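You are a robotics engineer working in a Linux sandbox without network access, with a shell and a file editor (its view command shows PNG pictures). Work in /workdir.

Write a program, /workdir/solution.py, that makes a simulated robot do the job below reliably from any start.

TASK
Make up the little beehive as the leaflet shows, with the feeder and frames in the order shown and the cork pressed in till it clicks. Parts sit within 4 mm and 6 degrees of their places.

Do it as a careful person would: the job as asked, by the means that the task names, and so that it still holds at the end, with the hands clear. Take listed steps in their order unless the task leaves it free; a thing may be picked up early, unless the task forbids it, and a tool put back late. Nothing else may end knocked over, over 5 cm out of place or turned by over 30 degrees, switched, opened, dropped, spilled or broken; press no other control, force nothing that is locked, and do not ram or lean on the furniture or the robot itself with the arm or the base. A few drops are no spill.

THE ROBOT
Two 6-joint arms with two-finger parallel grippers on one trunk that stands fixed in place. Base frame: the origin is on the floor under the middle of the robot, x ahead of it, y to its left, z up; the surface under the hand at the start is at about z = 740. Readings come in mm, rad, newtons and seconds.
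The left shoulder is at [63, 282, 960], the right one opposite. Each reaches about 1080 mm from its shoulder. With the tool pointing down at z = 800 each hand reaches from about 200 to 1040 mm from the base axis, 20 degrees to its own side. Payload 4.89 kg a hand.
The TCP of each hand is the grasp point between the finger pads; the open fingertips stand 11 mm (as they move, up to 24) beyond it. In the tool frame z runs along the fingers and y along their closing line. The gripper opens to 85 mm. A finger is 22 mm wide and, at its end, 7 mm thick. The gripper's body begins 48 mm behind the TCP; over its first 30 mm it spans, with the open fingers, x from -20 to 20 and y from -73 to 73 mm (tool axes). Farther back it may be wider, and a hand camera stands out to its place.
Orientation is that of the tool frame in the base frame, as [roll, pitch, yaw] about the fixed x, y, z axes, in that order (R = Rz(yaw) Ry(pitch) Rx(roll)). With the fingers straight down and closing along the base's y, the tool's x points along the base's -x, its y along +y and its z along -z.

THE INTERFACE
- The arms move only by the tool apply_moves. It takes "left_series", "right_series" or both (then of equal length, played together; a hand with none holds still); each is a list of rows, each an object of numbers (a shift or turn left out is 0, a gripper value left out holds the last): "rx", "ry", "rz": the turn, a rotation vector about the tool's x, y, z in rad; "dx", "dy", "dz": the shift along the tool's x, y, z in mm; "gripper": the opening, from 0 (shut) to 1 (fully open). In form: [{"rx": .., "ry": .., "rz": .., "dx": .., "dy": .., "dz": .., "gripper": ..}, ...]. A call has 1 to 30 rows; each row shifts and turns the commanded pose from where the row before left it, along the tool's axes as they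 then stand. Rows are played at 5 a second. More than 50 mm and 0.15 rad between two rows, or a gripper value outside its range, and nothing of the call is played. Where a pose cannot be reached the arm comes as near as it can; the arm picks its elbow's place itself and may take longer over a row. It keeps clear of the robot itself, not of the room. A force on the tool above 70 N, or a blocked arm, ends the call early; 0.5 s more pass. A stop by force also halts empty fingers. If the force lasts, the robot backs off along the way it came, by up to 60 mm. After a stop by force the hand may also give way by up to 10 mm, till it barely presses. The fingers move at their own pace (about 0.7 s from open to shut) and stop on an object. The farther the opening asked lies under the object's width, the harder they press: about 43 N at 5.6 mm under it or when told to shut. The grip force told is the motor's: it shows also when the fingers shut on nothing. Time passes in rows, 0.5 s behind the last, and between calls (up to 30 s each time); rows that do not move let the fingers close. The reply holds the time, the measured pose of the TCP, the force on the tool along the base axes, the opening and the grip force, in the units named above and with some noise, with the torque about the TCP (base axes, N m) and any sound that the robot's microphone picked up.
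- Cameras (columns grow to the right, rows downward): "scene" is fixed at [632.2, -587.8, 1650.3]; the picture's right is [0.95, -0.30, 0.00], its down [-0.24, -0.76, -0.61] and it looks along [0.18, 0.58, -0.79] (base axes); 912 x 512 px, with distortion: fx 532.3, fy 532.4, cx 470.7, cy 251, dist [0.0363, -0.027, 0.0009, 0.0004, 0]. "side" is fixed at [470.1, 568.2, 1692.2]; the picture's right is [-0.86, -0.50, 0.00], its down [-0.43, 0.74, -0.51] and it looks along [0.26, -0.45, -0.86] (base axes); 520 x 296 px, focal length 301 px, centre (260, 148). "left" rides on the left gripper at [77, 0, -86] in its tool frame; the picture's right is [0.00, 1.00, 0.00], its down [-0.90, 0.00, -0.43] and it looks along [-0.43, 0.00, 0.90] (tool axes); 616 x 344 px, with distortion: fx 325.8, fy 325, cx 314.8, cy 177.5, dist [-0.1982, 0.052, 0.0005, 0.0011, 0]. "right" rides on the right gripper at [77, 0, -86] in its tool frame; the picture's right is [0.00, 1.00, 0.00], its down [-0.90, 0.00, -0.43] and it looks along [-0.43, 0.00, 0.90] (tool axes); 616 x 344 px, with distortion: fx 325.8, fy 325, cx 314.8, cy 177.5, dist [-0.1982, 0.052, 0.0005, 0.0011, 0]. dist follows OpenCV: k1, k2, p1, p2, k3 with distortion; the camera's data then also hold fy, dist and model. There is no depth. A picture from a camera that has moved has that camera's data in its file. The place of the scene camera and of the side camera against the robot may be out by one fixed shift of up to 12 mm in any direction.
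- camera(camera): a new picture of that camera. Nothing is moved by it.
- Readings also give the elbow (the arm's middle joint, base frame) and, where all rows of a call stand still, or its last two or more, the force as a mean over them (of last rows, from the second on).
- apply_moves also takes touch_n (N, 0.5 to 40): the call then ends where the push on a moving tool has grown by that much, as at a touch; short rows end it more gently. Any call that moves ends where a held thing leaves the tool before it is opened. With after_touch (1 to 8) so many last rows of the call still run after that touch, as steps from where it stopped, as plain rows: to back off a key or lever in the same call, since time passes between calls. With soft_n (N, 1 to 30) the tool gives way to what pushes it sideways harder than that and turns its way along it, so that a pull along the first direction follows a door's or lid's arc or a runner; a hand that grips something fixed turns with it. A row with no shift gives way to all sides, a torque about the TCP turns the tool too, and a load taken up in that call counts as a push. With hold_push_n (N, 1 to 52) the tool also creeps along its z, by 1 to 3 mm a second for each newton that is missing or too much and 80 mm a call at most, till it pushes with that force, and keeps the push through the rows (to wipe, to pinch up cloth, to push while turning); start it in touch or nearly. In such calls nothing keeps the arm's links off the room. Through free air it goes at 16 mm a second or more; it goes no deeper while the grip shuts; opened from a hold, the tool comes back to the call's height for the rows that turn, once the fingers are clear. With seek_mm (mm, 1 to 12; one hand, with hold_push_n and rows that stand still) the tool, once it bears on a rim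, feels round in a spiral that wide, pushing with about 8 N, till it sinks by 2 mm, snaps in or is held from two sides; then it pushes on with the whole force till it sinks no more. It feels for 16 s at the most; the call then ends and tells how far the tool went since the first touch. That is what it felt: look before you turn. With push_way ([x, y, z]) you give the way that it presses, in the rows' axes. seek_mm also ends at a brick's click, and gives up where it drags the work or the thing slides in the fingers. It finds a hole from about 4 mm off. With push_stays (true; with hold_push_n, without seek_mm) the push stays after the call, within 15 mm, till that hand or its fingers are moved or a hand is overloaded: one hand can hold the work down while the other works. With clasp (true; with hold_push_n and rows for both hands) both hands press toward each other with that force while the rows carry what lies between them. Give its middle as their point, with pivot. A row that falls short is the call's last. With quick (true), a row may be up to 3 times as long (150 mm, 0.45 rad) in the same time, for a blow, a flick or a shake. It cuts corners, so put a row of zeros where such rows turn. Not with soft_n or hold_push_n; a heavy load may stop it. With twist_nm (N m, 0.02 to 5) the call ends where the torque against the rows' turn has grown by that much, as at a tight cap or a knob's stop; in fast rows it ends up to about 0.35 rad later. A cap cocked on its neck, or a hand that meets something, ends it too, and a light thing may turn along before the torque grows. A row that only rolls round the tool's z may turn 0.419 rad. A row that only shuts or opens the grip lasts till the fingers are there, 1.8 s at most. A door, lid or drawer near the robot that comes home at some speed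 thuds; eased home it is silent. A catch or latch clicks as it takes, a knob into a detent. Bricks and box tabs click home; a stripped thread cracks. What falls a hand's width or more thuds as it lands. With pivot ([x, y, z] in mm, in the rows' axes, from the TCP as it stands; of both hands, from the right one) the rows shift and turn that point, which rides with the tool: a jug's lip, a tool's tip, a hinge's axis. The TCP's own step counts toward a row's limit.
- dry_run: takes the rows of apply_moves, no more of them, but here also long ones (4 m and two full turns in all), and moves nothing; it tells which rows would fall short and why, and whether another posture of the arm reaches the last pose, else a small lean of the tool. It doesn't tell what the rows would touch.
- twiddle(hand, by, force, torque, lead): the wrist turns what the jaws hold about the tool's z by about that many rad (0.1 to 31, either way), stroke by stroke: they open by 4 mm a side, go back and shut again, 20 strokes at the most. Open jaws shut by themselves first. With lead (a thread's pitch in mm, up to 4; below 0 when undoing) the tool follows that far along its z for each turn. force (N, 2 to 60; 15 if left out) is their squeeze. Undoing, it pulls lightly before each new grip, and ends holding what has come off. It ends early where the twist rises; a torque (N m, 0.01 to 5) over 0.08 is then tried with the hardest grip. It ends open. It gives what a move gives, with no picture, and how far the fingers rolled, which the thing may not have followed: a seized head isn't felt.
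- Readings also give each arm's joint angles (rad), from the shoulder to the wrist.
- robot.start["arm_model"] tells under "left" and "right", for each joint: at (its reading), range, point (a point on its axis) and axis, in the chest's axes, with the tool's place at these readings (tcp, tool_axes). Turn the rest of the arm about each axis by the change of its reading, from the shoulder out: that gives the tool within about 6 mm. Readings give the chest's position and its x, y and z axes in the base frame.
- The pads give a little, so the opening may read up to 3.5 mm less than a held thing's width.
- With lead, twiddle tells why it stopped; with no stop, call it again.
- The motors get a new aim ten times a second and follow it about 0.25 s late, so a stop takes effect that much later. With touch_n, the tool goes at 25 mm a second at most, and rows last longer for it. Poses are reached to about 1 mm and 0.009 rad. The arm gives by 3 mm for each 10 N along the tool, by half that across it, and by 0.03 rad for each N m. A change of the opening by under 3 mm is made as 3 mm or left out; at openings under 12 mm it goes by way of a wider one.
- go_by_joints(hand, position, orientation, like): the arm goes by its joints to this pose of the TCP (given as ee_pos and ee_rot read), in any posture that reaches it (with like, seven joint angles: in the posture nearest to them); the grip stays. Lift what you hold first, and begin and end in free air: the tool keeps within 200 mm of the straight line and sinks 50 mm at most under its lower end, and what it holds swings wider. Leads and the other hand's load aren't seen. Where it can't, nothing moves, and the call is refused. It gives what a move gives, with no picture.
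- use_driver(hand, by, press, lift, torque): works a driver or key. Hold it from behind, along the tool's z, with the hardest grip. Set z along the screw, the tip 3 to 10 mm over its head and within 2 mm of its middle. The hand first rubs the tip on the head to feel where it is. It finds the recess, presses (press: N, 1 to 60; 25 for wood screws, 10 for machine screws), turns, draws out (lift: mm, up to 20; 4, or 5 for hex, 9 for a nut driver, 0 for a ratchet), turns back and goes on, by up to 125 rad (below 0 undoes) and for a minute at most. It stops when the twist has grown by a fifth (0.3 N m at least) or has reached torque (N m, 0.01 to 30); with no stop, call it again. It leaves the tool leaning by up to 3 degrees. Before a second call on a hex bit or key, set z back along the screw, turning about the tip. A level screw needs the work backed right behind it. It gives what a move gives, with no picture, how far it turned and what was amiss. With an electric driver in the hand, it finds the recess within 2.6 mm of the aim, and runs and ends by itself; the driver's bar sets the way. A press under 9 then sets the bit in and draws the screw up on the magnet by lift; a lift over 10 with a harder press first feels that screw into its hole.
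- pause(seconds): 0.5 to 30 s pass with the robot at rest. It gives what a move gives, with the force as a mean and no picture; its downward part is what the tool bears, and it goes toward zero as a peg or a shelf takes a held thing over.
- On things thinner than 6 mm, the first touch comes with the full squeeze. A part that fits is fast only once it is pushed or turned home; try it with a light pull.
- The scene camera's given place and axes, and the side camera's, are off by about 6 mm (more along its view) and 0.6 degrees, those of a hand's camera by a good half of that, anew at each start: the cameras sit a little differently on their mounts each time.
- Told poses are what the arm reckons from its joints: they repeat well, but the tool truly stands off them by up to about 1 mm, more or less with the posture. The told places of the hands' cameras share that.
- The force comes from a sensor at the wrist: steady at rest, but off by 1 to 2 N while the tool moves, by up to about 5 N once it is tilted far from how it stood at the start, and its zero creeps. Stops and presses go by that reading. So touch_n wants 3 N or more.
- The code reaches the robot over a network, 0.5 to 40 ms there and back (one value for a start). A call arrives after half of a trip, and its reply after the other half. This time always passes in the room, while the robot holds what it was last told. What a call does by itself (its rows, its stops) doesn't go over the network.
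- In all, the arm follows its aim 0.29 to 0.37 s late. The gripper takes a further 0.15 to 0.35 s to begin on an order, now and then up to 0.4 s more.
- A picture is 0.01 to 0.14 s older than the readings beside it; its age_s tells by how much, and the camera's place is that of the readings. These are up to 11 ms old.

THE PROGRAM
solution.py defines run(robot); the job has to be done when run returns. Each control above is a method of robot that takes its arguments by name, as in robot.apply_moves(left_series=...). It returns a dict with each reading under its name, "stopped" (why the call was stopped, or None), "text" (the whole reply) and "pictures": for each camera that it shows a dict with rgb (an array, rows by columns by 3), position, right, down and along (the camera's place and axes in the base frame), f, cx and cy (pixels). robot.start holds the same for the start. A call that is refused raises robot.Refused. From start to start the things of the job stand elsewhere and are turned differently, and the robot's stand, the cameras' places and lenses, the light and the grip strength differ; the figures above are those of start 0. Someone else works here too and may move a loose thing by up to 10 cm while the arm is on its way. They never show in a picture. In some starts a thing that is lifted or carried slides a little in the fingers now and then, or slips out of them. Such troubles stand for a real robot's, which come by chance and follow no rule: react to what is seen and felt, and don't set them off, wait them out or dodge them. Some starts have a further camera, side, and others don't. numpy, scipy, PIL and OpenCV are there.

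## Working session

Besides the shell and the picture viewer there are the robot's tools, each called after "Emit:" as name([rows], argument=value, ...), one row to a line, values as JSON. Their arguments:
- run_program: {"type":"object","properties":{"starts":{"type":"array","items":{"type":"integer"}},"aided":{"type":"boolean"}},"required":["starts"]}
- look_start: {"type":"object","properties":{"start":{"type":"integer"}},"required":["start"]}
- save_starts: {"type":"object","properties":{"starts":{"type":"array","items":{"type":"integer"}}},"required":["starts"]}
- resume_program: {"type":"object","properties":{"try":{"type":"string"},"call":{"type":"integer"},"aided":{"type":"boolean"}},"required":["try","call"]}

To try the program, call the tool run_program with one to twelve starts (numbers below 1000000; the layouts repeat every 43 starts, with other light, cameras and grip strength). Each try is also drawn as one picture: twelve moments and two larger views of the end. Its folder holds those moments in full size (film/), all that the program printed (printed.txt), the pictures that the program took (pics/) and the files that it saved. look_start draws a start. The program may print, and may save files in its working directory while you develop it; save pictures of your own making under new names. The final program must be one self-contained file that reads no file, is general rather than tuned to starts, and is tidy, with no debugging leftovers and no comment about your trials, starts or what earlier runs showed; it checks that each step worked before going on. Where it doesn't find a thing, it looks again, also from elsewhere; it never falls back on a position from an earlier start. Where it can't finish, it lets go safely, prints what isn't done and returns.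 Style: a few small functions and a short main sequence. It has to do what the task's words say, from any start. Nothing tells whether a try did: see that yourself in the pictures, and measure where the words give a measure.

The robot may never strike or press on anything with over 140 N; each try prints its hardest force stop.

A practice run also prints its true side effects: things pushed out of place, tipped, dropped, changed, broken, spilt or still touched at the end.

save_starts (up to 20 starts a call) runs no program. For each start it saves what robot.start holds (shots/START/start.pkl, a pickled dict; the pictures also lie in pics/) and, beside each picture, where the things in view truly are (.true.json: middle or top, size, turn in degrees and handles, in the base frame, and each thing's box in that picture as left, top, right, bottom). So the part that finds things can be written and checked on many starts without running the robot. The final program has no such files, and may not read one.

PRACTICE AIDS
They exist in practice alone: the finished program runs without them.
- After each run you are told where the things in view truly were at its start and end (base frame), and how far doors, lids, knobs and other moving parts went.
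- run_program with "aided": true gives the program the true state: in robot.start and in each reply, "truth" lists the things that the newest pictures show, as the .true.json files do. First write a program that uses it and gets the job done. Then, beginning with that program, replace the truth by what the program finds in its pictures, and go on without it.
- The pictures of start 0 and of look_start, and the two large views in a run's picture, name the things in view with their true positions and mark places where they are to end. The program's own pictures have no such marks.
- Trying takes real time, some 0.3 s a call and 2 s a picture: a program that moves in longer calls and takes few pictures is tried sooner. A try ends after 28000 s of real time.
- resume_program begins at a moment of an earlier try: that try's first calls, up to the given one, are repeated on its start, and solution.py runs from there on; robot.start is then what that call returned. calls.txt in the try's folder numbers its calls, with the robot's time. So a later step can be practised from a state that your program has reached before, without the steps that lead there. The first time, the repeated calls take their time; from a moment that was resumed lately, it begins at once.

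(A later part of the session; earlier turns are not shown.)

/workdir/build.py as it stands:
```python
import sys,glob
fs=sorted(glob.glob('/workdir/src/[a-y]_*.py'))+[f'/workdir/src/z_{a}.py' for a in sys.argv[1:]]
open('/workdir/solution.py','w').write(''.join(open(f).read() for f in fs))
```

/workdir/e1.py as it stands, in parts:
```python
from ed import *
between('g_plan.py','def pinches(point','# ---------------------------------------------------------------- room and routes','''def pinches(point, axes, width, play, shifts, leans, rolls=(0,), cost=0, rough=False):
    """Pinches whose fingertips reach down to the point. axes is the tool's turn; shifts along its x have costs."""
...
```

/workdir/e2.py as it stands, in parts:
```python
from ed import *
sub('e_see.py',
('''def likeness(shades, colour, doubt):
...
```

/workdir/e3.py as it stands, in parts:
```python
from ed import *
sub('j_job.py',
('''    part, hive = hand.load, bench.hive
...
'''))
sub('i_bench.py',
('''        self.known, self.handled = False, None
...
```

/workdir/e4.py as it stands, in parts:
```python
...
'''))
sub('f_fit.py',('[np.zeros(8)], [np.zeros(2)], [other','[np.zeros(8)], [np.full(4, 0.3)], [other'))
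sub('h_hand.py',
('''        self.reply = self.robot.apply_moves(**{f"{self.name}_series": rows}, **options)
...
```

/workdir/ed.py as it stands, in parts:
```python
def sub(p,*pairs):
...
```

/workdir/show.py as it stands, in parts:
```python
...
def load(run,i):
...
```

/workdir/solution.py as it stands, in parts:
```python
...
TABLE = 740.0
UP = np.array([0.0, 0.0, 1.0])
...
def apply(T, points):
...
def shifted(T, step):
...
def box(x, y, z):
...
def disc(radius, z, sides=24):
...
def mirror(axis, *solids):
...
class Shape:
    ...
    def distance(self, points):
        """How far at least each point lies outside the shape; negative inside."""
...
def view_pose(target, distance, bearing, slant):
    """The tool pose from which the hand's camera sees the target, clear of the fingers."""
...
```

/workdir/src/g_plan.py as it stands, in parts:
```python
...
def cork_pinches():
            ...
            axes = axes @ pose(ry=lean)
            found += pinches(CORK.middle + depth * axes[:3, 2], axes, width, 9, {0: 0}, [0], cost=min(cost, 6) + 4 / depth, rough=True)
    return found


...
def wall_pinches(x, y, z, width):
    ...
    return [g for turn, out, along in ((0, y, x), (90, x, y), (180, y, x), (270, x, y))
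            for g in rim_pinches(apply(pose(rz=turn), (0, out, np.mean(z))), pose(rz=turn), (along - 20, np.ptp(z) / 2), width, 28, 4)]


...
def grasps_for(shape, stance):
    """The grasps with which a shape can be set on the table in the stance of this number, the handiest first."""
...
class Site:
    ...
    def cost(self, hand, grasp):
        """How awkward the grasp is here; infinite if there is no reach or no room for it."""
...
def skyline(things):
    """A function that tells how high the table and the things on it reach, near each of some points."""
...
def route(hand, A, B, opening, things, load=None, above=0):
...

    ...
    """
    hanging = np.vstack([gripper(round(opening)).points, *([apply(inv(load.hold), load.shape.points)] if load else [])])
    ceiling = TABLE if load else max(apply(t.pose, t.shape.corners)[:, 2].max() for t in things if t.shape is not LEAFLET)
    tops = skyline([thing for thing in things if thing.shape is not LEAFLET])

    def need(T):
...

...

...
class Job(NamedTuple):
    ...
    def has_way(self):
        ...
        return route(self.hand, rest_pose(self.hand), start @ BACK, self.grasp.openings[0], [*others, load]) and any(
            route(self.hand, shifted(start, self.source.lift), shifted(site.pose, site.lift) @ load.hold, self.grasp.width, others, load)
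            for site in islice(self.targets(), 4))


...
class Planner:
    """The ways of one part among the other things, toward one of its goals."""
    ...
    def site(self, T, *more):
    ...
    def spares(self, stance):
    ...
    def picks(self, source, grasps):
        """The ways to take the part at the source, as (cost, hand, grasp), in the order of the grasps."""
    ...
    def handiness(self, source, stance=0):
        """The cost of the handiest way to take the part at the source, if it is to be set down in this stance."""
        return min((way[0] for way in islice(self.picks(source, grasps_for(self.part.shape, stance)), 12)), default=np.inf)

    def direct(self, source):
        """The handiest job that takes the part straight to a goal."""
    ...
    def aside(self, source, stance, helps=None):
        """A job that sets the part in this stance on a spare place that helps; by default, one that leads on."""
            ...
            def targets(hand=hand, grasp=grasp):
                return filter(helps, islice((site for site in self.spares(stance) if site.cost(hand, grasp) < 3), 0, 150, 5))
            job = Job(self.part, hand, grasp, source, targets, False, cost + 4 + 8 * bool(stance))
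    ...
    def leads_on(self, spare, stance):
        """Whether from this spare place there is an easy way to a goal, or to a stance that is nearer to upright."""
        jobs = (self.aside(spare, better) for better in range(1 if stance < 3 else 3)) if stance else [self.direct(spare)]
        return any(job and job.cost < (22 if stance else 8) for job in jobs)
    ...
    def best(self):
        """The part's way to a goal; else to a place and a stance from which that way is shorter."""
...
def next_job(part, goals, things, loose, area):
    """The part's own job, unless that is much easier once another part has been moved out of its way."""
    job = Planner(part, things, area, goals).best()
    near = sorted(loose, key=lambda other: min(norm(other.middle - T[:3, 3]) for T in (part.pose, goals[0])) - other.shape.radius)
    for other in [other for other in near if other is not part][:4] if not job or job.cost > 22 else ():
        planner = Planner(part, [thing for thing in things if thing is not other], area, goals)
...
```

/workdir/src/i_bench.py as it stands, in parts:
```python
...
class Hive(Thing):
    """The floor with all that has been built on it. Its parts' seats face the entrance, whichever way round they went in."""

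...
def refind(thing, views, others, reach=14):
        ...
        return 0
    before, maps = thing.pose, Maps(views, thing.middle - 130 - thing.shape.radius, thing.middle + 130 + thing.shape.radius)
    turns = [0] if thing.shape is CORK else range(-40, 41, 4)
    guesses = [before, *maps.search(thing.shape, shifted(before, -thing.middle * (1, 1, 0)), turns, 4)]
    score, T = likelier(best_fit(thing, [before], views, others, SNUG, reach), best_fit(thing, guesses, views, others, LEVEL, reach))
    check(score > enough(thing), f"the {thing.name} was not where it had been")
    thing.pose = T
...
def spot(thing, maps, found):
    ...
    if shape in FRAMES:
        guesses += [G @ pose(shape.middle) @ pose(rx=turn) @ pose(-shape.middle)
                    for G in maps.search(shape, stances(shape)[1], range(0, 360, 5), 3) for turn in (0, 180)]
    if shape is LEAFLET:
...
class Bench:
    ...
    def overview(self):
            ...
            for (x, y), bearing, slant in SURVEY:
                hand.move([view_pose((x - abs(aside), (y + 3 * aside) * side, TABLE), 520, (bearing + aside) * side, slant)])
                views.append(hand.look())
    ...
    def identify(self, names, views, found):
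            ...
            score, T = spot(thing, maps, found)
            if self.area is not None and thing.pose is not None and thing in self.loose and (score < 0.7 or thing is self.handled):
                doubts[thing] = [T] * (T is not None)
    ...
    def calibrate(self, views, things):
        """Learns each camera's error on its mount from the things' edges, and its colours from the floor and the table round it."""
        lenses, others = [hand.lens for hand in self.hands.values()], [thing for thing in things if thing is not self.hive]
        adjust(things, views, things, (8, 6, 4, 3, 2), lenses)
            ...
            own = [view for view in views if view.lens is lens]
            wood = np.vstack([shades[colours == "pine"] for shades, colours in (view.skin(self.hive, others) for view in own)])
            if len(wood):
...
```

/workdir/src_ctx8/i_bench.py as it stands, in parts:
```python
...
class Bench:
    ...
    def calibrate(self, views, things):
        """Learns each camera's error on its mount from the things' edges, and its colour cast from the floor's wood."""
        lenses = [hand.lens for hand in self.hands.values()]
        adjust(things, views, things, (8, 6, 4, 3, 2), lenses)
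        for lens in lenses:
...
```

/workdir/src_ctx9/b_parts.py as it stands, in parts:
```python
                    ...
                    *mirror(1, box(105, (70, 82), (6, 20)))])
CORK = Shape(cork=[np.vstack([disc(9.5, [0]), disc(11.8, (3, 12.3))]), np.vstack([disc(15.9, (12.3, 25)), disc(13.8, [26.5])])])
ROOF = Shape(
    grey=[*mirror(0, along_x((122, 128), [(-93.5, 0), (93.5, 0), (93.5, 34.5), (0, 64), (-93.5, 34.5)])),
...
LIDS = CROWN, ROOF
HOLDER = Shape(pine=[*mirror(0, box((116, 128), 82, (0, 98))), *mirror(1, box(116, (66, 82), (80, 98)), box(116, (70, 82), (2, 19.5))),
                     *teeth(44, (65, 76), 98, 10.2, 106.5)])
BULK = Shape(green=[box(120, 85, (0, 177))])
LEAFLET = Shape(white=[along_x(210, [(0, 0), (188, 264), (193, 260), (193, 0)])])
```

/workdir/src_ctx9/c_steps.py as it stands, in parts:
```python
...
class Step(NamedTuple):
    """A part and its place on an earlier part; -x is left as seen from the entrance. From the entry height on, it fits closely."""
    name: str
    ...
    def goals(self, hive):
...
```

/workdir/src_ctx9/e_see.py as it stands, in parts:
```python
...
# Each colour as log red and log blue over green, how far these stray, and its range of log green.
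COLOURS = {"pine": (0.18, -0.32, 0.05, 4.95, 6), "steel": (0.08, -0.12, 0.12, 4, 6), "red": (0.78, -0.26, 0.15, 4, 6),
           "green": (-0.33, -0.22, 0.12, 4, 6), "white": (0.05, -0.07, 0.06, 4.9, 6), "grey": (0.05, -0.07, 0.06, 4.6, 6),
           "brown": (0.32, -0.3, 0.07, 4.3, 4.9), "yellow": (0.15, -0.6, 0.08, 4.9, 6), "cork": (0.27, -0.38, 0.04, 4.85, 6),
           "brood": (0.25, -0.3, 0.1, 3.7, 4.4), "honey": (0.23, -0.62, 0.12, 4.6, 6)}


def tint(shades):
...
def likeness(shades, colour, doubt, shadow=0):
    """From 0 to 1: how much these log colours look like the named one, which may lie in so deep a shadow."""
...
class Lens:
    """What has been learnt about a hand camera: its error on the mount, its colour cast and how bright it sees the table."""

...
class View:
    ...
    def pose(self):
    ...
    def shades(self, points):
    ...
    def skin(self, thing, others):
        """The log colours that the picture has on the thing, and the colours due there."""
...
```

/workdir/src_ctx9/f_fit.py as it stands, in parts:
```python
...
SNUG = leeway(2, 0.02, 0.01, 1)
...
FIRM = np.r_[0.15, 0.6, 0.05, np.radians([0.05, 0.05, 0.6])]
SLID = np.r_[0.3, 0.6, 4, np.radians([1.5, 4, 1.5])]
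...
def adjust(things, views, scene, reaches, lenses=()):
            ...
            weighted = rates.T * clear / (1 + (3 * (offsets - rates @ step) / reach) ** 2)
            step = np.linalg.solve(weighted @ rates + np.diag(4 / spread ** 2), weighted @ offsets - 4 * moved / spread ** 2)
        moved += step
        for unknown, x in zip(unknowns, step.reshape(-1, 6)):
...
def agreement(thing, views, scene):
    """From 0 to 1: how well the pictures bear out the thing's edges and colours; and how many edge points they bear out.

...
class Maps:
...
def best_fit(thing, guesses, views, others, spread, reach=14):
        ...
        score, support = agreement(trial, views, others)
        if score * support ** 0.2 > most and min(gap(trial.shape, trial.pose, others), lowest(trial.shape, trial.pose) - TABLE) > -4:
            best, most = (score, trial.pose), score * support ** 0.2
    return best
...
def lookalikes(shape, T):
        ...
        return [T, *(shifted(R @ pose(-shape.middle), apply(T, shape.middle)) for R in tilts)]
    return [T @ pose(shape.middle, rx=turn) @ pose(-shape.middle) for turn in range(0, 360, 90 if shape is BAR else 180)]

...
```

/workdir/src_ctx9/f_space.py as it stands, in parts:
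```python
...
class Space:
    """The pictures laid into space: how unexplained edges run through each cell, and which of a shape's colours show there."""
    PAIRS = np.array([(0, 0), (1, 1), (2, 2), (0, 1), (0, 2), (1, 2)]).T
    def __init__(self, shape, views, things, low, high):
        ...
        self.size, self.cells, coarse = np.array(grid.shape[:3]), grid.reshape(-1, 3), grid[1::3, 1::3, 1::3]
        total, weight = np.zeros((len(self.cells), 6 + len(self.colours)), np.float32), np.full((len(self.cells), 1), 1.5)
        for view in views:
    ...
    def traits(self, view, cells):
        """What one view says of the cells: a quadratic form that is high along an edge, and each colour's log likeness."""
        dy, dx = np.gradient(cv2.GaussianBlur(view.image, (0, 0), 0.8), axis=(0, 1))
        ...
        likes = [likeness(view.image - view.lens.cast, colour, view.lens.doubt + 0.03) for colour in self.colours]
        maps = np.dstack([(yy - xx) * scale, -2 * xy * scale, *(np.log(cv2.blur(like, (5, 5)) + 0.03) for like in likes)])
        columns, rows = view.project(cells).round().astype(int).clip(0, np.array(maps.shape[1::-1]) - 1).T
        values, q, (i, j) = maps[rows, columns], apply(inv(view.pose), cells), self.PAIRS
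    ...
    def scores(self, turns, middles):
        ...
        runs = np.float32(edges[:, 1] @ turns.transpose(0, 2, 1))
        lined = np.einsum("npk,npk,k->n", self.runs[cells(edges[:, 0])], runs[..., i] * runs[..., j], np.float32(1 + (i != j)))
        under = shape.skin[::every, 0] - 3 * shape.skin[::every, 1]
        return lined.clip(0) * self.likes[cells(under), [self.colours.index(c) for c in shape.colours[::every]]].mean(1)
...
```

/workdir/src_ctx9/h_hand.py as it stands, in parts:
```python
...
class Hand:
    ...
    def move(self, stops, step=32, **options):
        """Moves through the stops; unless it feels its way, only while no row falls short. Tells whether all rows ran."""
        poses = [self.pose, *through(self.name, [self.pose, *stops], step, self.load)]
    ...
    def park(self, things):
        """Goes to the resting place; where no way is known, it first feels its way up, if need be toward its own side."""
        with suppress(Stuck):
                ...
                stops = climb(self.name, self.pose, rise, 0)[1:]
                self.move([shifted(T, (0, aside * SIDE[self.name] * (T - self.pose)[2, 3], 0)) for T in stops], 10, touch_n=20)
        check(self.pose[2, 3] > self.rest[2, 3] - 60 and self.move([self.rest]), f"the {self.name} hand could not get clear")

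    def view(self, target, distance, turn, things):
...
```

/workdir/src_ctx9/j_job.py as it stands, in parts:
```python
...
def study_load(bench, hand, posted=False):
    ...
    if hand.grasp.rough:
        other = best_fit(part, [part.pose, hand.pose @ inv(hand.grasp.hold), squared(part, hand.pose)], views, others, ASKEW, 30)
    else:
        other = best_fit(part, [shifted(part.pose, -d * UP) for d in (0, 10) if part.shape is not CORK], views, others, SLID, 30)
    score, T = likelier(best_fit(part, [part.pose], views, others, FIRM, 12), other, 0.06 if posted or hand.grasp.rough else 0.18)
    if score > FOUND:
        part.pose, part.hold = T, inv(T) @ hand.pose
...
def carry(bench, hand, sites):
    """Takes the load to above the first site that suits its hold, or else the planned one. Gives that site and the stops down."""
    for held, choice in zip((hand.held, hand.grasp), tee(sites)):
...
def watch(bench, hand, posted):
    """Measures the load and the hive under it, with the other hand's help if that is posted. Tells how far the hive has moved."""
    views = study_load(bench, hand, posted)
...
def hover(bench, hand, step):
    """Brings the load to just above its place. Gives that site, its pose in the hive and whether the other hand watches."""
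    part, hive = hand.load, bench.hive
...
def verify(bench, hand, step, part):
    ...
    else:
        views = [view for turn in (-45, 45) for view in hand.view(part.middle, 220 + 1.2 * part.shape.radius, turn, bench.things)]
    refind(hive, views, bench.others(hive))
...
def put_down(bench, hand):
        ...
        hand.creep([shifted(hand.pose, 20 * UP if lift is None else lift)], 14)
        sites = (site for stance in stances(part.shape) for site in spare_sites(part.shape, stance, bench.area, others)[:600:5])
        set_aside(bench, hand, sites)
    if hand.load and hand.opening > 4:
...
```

View /workdir/pics/a.png

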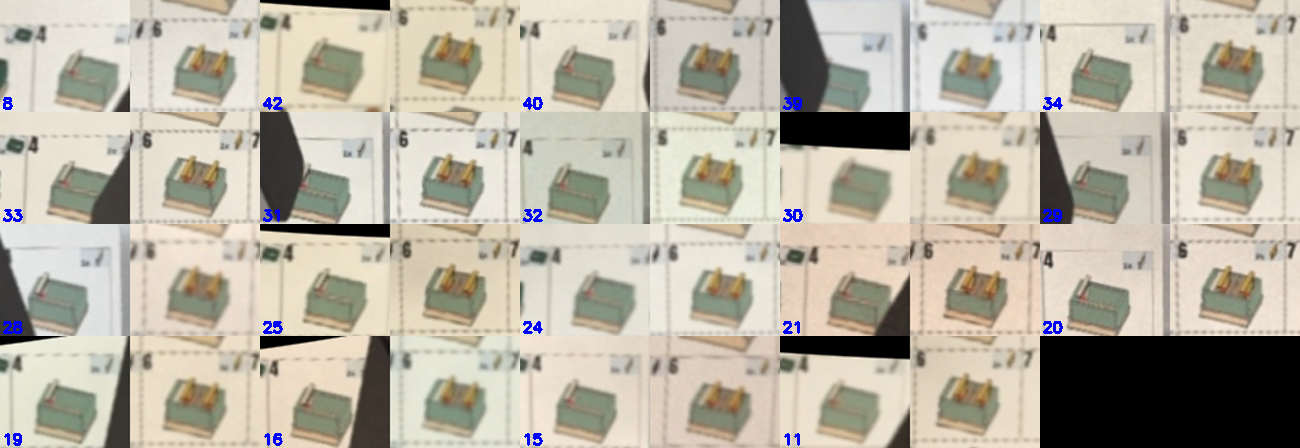

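```bash
cd /workdir && cp solution.py /tmp/before.py && python - <<'E'
from ed import sub
sub('b_parts.py',
("np.vstack([disc(9.5, [0]), disc(11.8, (3, 12.3))]), np.vstack","np.vstack([disc(9.5, [0]), disc(11.8, (3, 12.3))]),\n                   np.vstack"),
("box((116, 128), 82, (0, 98))), *mirror(1,","box((116, 128), 82, (0, 98))),\n                     *mirror(1,"))
sub('c_steps.py',
('''    """A part and its place on an earlier part; -x is left as seen from the entrance. From the entry height on, it fits closely."""''',
'''    """A part and its place on an earlier part, where -x is left as seen from the entrance.

    The part fits closely from the entry height down.
    """'''))
sub('e_see.py',
('''COLOURS = {"pine": (0.18, -0.32, 0.05, 4.95, 6), "steel": (0.08, -0.12, 0.12, 4, 6), "red": (0.78, -0.26, 0.15, 4, 6),
           "green": (-0.33, -0.22, 0.12, 4, 6), "white": (0.05, -0.07, 0.06, 4.9, 6), "grey": (0.05, -0.07, 0.06, 4.6, 6),
           "brown": (0.32, -0.3, 0.07, 4.3, 4.9), "yellow": (0.15, -0.6, 0.08, 4.9, 6), "cork": (0.27, -0.38, 0.04, 4.85, 6),
           "brood": (0.25, -0.3, 0.1, 3.7, 4.4), "honey": (0.23, -0.62, 0.12, 4.6, 6)}''',
'''COLOURS = {"pine": (0.18, -0.32, 0.05, 4.95, 6), "steel": (0.08, -0.12, 0.12, 4, 6),
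           "red": (0.78, -0.26, 0.15, 4, 6), "green": (-0.33, -0.22, 0.12, 4, 6),
           "white": (0.05, -0.07, 0.06, 4.9, 6), "grey": (0.05, -0.07, 0.06, 4.6, 6),
           "brown": (0.32, -0.3, 0.07, 4.3, 4.9), "yellow": (0.15, -0.6, 0.08, 4.9, 6),
           "cork": (0.27, -0.38, 0.04, 4.85, 6), "brood": (0.25, -0.3, 0.1, 3.7, 4.4),
           "honey": (0.23, -0.62, 0.12, 4.6, 6)}'''),
("What has been learnt about a hand camera: its error on the mount, its colour cast and how bright it sees the table.","What is known of a hand camera: its error on the mount, its colour cast and how bright it sees the table."))
sub('f_fit.py',
("np.diag(4 / spread ** 2), weighted @","np.diag(4 / spread ** 2),\n                                   weighted @"),
("From 0 to 1: how well the pictures bear out the thing's edges and colours; and how many edge points they bear out.","How well the pictures bear out the thing's edges and colours, from 0 to 1, and how many of its edge points."),
("most and min(gap(trial.shape, trial.pose, others), lowest(","most and min(gap(trial.shape, trial.pose, others),\n                                                 lowest("),
("@ pose(-shape.middle) for turn in range(0, 360, 90 if","@ pose(-shape.middle)\n            for turn in range(0, 360, 90 if"))
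sub('f_space.py',
("The pictures laid into space: how unexplained edges run through each cell, and which of a shape's colours show there.","The pictures laid into space: how unexplained edges run through each cell, and which colours show there."),
("        total, weight = np.zeros((len(self.cells), 6 + len(self.colours)), np.float32), np.full((len(self.cells), 1), 1.5)",
 "        total = np.zeros((len(self.cells), 6 + len(self.colours)), np.float32)\n        weight = np.full((len(self.cells), 1), 1.5)"),
("What one view says of the cells: a quadratic form that is high along an edge, and each colour's log likeness.","What a view says of the cells: a quadratic form that is high along an edge, and the colours' log likeness."),
("-2 * xy * scale, *(np.log","-2 * xy * scale,\n                          *(np.log"),
("runs[..., i] * runs[..., j], np.float32(1 + (i != j)))","runs[..., i] * runs[..., j],\n                          np.float32(1 + (i != j)))"))
sub('g_plan.py',
("{0: 0}, [0], cost=min(cost, 6)","{0: 0}, [0],\n                             cost=min(cost, 6)"),
("np.mean(z))), pose(rz=turn), (along - 20","np.mean(z))), pose(rz=turn),\n                                 (along - 20"),
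("""    ceiling = TABLE if load else max(apply(t.pose, t.shape.corners)[:, 2].max() for t in things if t.shape is not LEAFLET)
    tops = skyline([thing for thing in things if thing.shape is not LEAFLET])
""","""    below = [thing for thing in things if thing.shape is not LEAFLET]
    ceiling = TABLE if load else max(apply(thing.pose, thing.shape.corners)[:, 2].max() for thing in below)
    tops = skyline(below)
"""),
("@ load.hold, self.grasp.width, others, load)\n            for site","@ load.hold,\n                  self.grasp.width, others, load) for site"),
("""        return min((way[0] for way in islice(self.picks(source, grasps_for(self.part.shape, stance)), 12)), default=np.inf)""",
"""        ways = islice(self.picks(source, grasps_for(self.part.shape, stance)), 12)
        return min((way[0] for way in ways), default=np.inf)"""),
("""                return filter(helps, islice((site for site in self.spares(stance) if site.cost(hand, grasp) < 3), 0, 150, 5))""",
"""                handy = (site for site in self.spares(stance) if site.cost(hand, grasp) < 3)
                return filter(helps, islice(handy, 0, 150, 5))"""),
("""        jobs = (self.aside(spare, better) for better in range(1 if stance < 3 else 3)) if stance else [self.direct(spare)]""",
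"""        nearer = range(1 if stance < 3 else 3)
        jobs = (self.aside(spare, better) for better in nearer) if stance else [self.direct(spare)]"""),
("""    job = Planner(part, things, area, goals).best()
    near = sorted(loose, key=lambda other: min(norm(other.middle - T[:3, 3]) for T in (part.pose, goals[0])) - other.shape.radius)
""","""    def distance(other):
        return min(norm(other.middle - T[:3, 3]) for T in (part.pose, goals[0])) - other.shape.radius

    job, near = Planner(part, things, area, goals).best(), sorted(loose, key=distance)
"""))
sub('h_hand.py',
("Moves through the stops; unless it feels its way, only while no row falls short. Tells whether all rows ran.","Moves through the stops; unless it feels its way, only while no row falls short. Tells whether all ran."),
("Goes to the resting place; where no way is known, it first feels its way up, if need be toward its own side.","Goes to the resting place. If no way is known it first feels its way up, if need be toward its own side."),
("for T in stops], 10, touch_n=20)","for T in stops],\n                          10, touch_n=20)"),
("self.move([self.rest]), f\"the","self.move([self.rest]),\n              f\"the"))
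sub('i_bench.py',
("The floor with all that has been built on it. Its parts' seats face the entrance, whichever way round they went in.","The floor with all that is built on it. Its parts' seats face the entrance, whichever way round they went in."),
("    before, maps = thing.pose, Maps(views, thing.middle - 130 - thing.shape.radius, thing.middle + 130 + thing.shape.radius)",
 "    before, far = thing.pose, thing.shape.radius + 130\n    maps = Maps(views, thing.middle - far, thing.middle + far)"),
("others, SNUG, reach), best_fit(thing, guesses","others, SNUG, reach),\n                        best_fit(thing, guesses"),
("                hand.move([view_pose((x - abs(aside), (y + 3 * aside) * side, TABLE), 520, (bearing + aside) * side, slant)])",
 "                target = x - abs(aside), (y + 3 * aside) * side, TABLE\n                hand.move([view_pose(target, 520, (bearing + aside) * side, slant)])"),
("            if self.area is not None and thing.pose is not None and thing in self.loose and (score < 0.7 or thing is self.handled):",
 "            seen_before = self.area is not None and thing.pose is not None\n            if seen_before and thing in self.loose and (score < 0.7 or thing is self.handled):"),
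("Learns each camera's error on its mount from the things' edges, and its colours from the floor and the table round it.","Learns each camera's error on its mount from the things' edges, and its colours from the floor and table."),
("        lenses, others = [hand.lens for hand in self.hands.values()], [thing for thing in things if thing is not self.hive]",
 "        lenses = [hand.lens for hand in self.hands.values()]\n        others = [thing for thing in things if thing is not self.hive]"),
("""            wood = np.vstack([shades[colours == "pine"] for shades, colours in (view.skin(self.hive, others) for view in own)])""",
"""            skins = [view.skin(self.hive, others) for view in own]
            wood = np.vstack([shades[colours == "pine"] for shades, colours in skins])"""))
sub('j_job.py',
("""        other = best_fit(part, [part.pose, hand.pose @ inv(hand.grasp.hold), squared(part, hand.pose)], views, others, ASKEW, 30)
    else:
        other = best_fit(part, [shifted(part.pose, -d * UP) for d in (0, 10) if part.shape is not CORK], views, others, SLID, 30)
    score, T = likelier(best_fit(part, [part.pose], views, others, FIRM, 12), other, 0.06 if posted or hand.grasp.rough else 0.18)
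""","""        guesses, spread = [part.pose, hand.pose @ inv(hand.grasp.hold), squared(part, hand.pose)], ASKEW
    else:
        guesses, spread = [shifted(part.pose, -d * UP) for d in (0, 10) if part.shape is not CORK], SLID
    score, T = likelier(best_fit(part, [part.pose], views, others, FIRM, 12),
                        best_fit(part, guesses, views, others, spread, 30),
                        0.06 if posted or hand.grasp.rough else 0.18)
"""),
("Takes the load to above the first site that suits its hold, or else the planned one. Gives that site and the stops down.","Takes the load to above a site that suits its hold, or else the planned hold. Gives it and the stops down."),
("Measures the load and the hive under it, with the other hand's help if that is posted. Tells how far the hive has moved.","Measures the load and the hive, with the other hand's help if that is posted. Tells how far the hive moved."),
("Brings the load to just above its place. Gives that site, its pose in the hive and whether the other hand watches.","Brings the load to just above its place. Gives the site, its pose in the hive and if the other hand watches."),
("        views = [view for turn in (-45, 45) for view in hand.view(part.middle, 220 + 1.2 * part.shape.radius, turn, bench.things)]",
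 "        distance = 220 + 1.2 * part.shape.radius\n        views = [view for turn in (-45, 45) for view in hand.view(part.middle, distance, turn, bench.things)]"),
("for stance in stances(part.shape) for site in spare_sites","for stance in stances(part.shape)\n                 for site in spare_sites"))
E
python build.py && awk 'length>120 {print FNR": "$0}' solution.py; python - <<'E'
import ast,difflib
def norm(p):
    t=ast.parse(open(p).read())
    for n in ast.walk(t):
        if isinstance(n,(ast.FunctionDef,ast.ClassDef,ast.Module)) and ast.get_docstring(n): n.body=n.body[1:] or [ast.Pass()]
    return ast.unparse(t).split('\n')
print('\n'.join(l[:210] for l in difflib.unified_diff(norm('/tmp/before.py'),norm('/workdir/solution.py'),n=0,lineterm='') if l[0]!='@'))
E
python t46.py; python t11.py 5 27 38
```

```text
--- 
+++ 
-        total, weight = (np.zeros((len(self.cells), 6 + len(self.colours)), np.float32), np.full((len(self.cells), 1), 1.5))
+        total = np.zeros((len(self.cells), 6 + len(self.colours)), np.float32)
+        weight = np.full((len(self.cells), 1), 1.5)
-    ceiling = TABLE if load else max((apply(t.pose, t.shape.corners)[:, 2].max() for t in things if t.shape is not LEAFLET))
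-    tops = skyline([thing for thing in things if thing.shape is not LEAFLET])
+    below = [thing for thing in things if thing.shape is not LEAFLET]
+    ceiling = TABLE if load else max((apply(thing.pose, thing.shape.corners)[:, 2].max() for thing in below))
+    tops = skyline(below)
-        return min((way[0] for way in islice(self.picks(source, grasps_for(self.part.shape, stance)), 12)), default=np.inf)
+        ways = islice(self.picks(source, grasps_for(self.part.shape, stance)), 12)
+        return min((way[0] for way in ways), default=np.inf)
-                return filter(helps, islice((site for site in self.spares(stance) if site.cost(hand, grasp) < 3), 0, 150, 5))
+                handy = (site for site in self.spares(stance) if site.cost(hand, grasp) < 3)
+                return filter(helps, islice(handy, 0, 150, 5))
-        jobs = (self.aside(spare, better) for better in range(1 if stance < 3 else 3)) if stance else [self.direct(spare)]
+        nearer = range(1 if stance < 3 else 3)
+        jobs = (self.aside(spare, better) for better in nearer) if stance else [self.direct(spare)]
-    job = Planner(part, things, area, goals).best()
-    near = sorted(loose, key=lambda other: min((norm(other.middle - T[:3, 3]) for T in (part.pose, goals[0]))) - other.shape.radius)
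+
+    def distance(other):
+        return min((norm(other.middle - T[:3, 3]) for T in (part.pose, goals[0]))) - other.shape.radius
+    job, near = (Planner(part, things, area, goals).best(), sorted(loose, key=distance))
-    before, maps = (thing.pose, Maps(views, thing.middle - 130 - thing.shape.radius, thing.middle + 130 + thing.shape.radius))
+    before, far = (thing.pose, thing.shape.radius + 130)
+    maps = Maps(views, thing.middle - far, thing.middle + far)
-                hand.move([view_pose((x - abs(aside), (y + 3 * aside) * side, TABLE), 520, (bearing + aside) * side, slant)])
+                target = (x - abs(aside), (y + 3 * aside) * side, TABLE)
+                hand.move([view_pose(target, 520, (bearing + aside) * side, slant)])
-            if self.area is not None and thing.pose is not None and (thing in self.loose) and (score < 0.7 or thing is self.handled):
+            seen_before = self.area is not None and thing.pose is not None
+            if seen_before and thing in self.loose and (score < 0.7 or thing is self.handled):
-        lenses, others = ([hand.lens for hand in self.hands.values()], [thing for thing in things if thing is not self.hive])
+        lenses = [hand.lens for hand in self.hands.values()]
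+        others = [thing for thing in things if thing is not self.hive]
-            wood = np.vstack([shades[colours == 'pine'] for shades, colours in (view.skin(self.hive, others) for view in own)])
+            skins = [view.skin(self.hive, others) for view in own]
+            wood = np.vstack([shades[colours == 'pine'] for shades, colours in skins])
-        other = best_fit(part, [part.pose, hand.pose @ inv(hand.grasp.hold), squared(part, hand.pose)], views, others, ASKEW, 30)
+        guesses, spread = ([part.pose, hand.pose @ inv(hand.grasp.hold), squared(part, hand.pose)], ASKEW)
-        other = best_fit(part, [shifted(part.pose, -d * UP) for d in (0, 10) if part.shape is not CORK], views, others, SLID, 30)
-    score, T = likelier(best_fit(part, [part.pose], views, others, FIRM, 12), other, 0.06 if posted or hand.grasp.rough else 0.18)
+        guesses, spread = ([shifted(part.pose, -d * UP) for d in (0, 10) if part.shape is not CORK], SLID)
+    score, T = likelier(best_fit(part, [part.pose], views, others, FIRM, 12), best_fit(part, guesses, views, others, spread, 30), 0.06 if posted or hand.grasp.rough else 0.18)
-        views = [view for turn in (-45, 45) for view in hand.view(part.middle, 220 + 1.2 * part.shape.radius, turn, bench.things)]
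+        distance = 220 + 1.2 * part.shape.radius
+        views = [view for turn in (-45, 45) for view in hand.view(part.middle, distance, turn, bench.things)]
40 30 0.44315041321430265 0 [552.1 436.5 842. ] (np.float64(0.43031383875410345), np.float64(21.30429755795725))
58 54 0.6511054337117924 2.429224025246182 [551.9 438.7 842. ] (np.float64(0.6511054337117924), np.float64(37.29004435091858))
59 116 0.44063890924100196 2.178606506254248 [551.4 440.8 842. ] (np.float64(0.44063890924100196), np.float64(78.95947699042065))
77 90 0.47961860802183703 0.721329926564445 [552.2 437.  842. ] (np.float64(0.47961860802183703), np.float64(76.02181290080219))
95 30 0.45275897535727555 0 [552.2 436.2 842. ] (np.float64(0.41920839119327713), np.float64(21.324968034790086))
[43.88953577  0.13009039]
5 12s feeder:r16/l20R>[665. 230.]t90 feeder:l5/l0R>[642. 374.]t0
27 9s bar:l6/l36 feeder:l16/l42R>[697. 180.]t0
38 21s feeder:l15/l14R>[923. -37.]t90 feeder:r15/l0R>[635. 299.]t90 feeder:l5/l0R>[588. 395.]t0
```

```bash
cd /workdir && python build.py && cp solution.py final_v1.py && md5sum solution.py && cp -r src src_final1; cat judge.py
```

```text
c55e7ec84a6522ab36a80c18db04f203  solution.py
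def verdict(rows):
    "rows: (name, x, y, z, yaw); offsets of each part from its place in the floor's frame"
    _, fx, fy, fz, fa = [r for r in rows if "floor" in r[0]][0]; c, s = np.cos(np.radians(fa)), np.sin(np.radians(fa)); out = []
    places = dict(bar=[(0, -75.5, 772)], body=[(0, 0, 837)], feeder=[(-76, 0, 844)], brood=[(0, 0, 843), (38, 0, 843)], honey=[(-38, 0, 843), (76, 0, 843)], crown=[(0, 0, 906)], cork=[(0, 0, 919)], roof=[(0, 0, 929)])
    for k, P in places.items():
        got = sorted(((x - fx) * c + (y - fy) * s, -(x - fx) * s + (y - fy) * c - 16.75, z, a) for n, x, y, z, a in rows if k in n)
        assert len(got) == len(P), k
        out += [(k, np.linalg.norm(np.subtract(g[:3], p)), 0 if k == "cork" else abs((g[3] - fa + 90) % 180 - 90), g[2] - p[2]) for g, p in zip(got, P)]
    good = all(d <= 4 and a <= 6 and abs(z) < 1.1 for k, d, a, z in out); w = max(out, key=lambda o: o[1])
    return ("GOOD" if good else "BAD") + f" worst {w[0]} {w[1]:.1f} mm, turn {max(o[2] for o in out):.0f}"
#--
if __name__ == "__main__":
    import sys, numpy as np
    for line in sys.stdin:
        if line.strip():
            tag, *items = line.strip().split(";")
            print(tag, verdict([(i.split()[0], *map(float, i.split()[1:])) for i in items]))
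```

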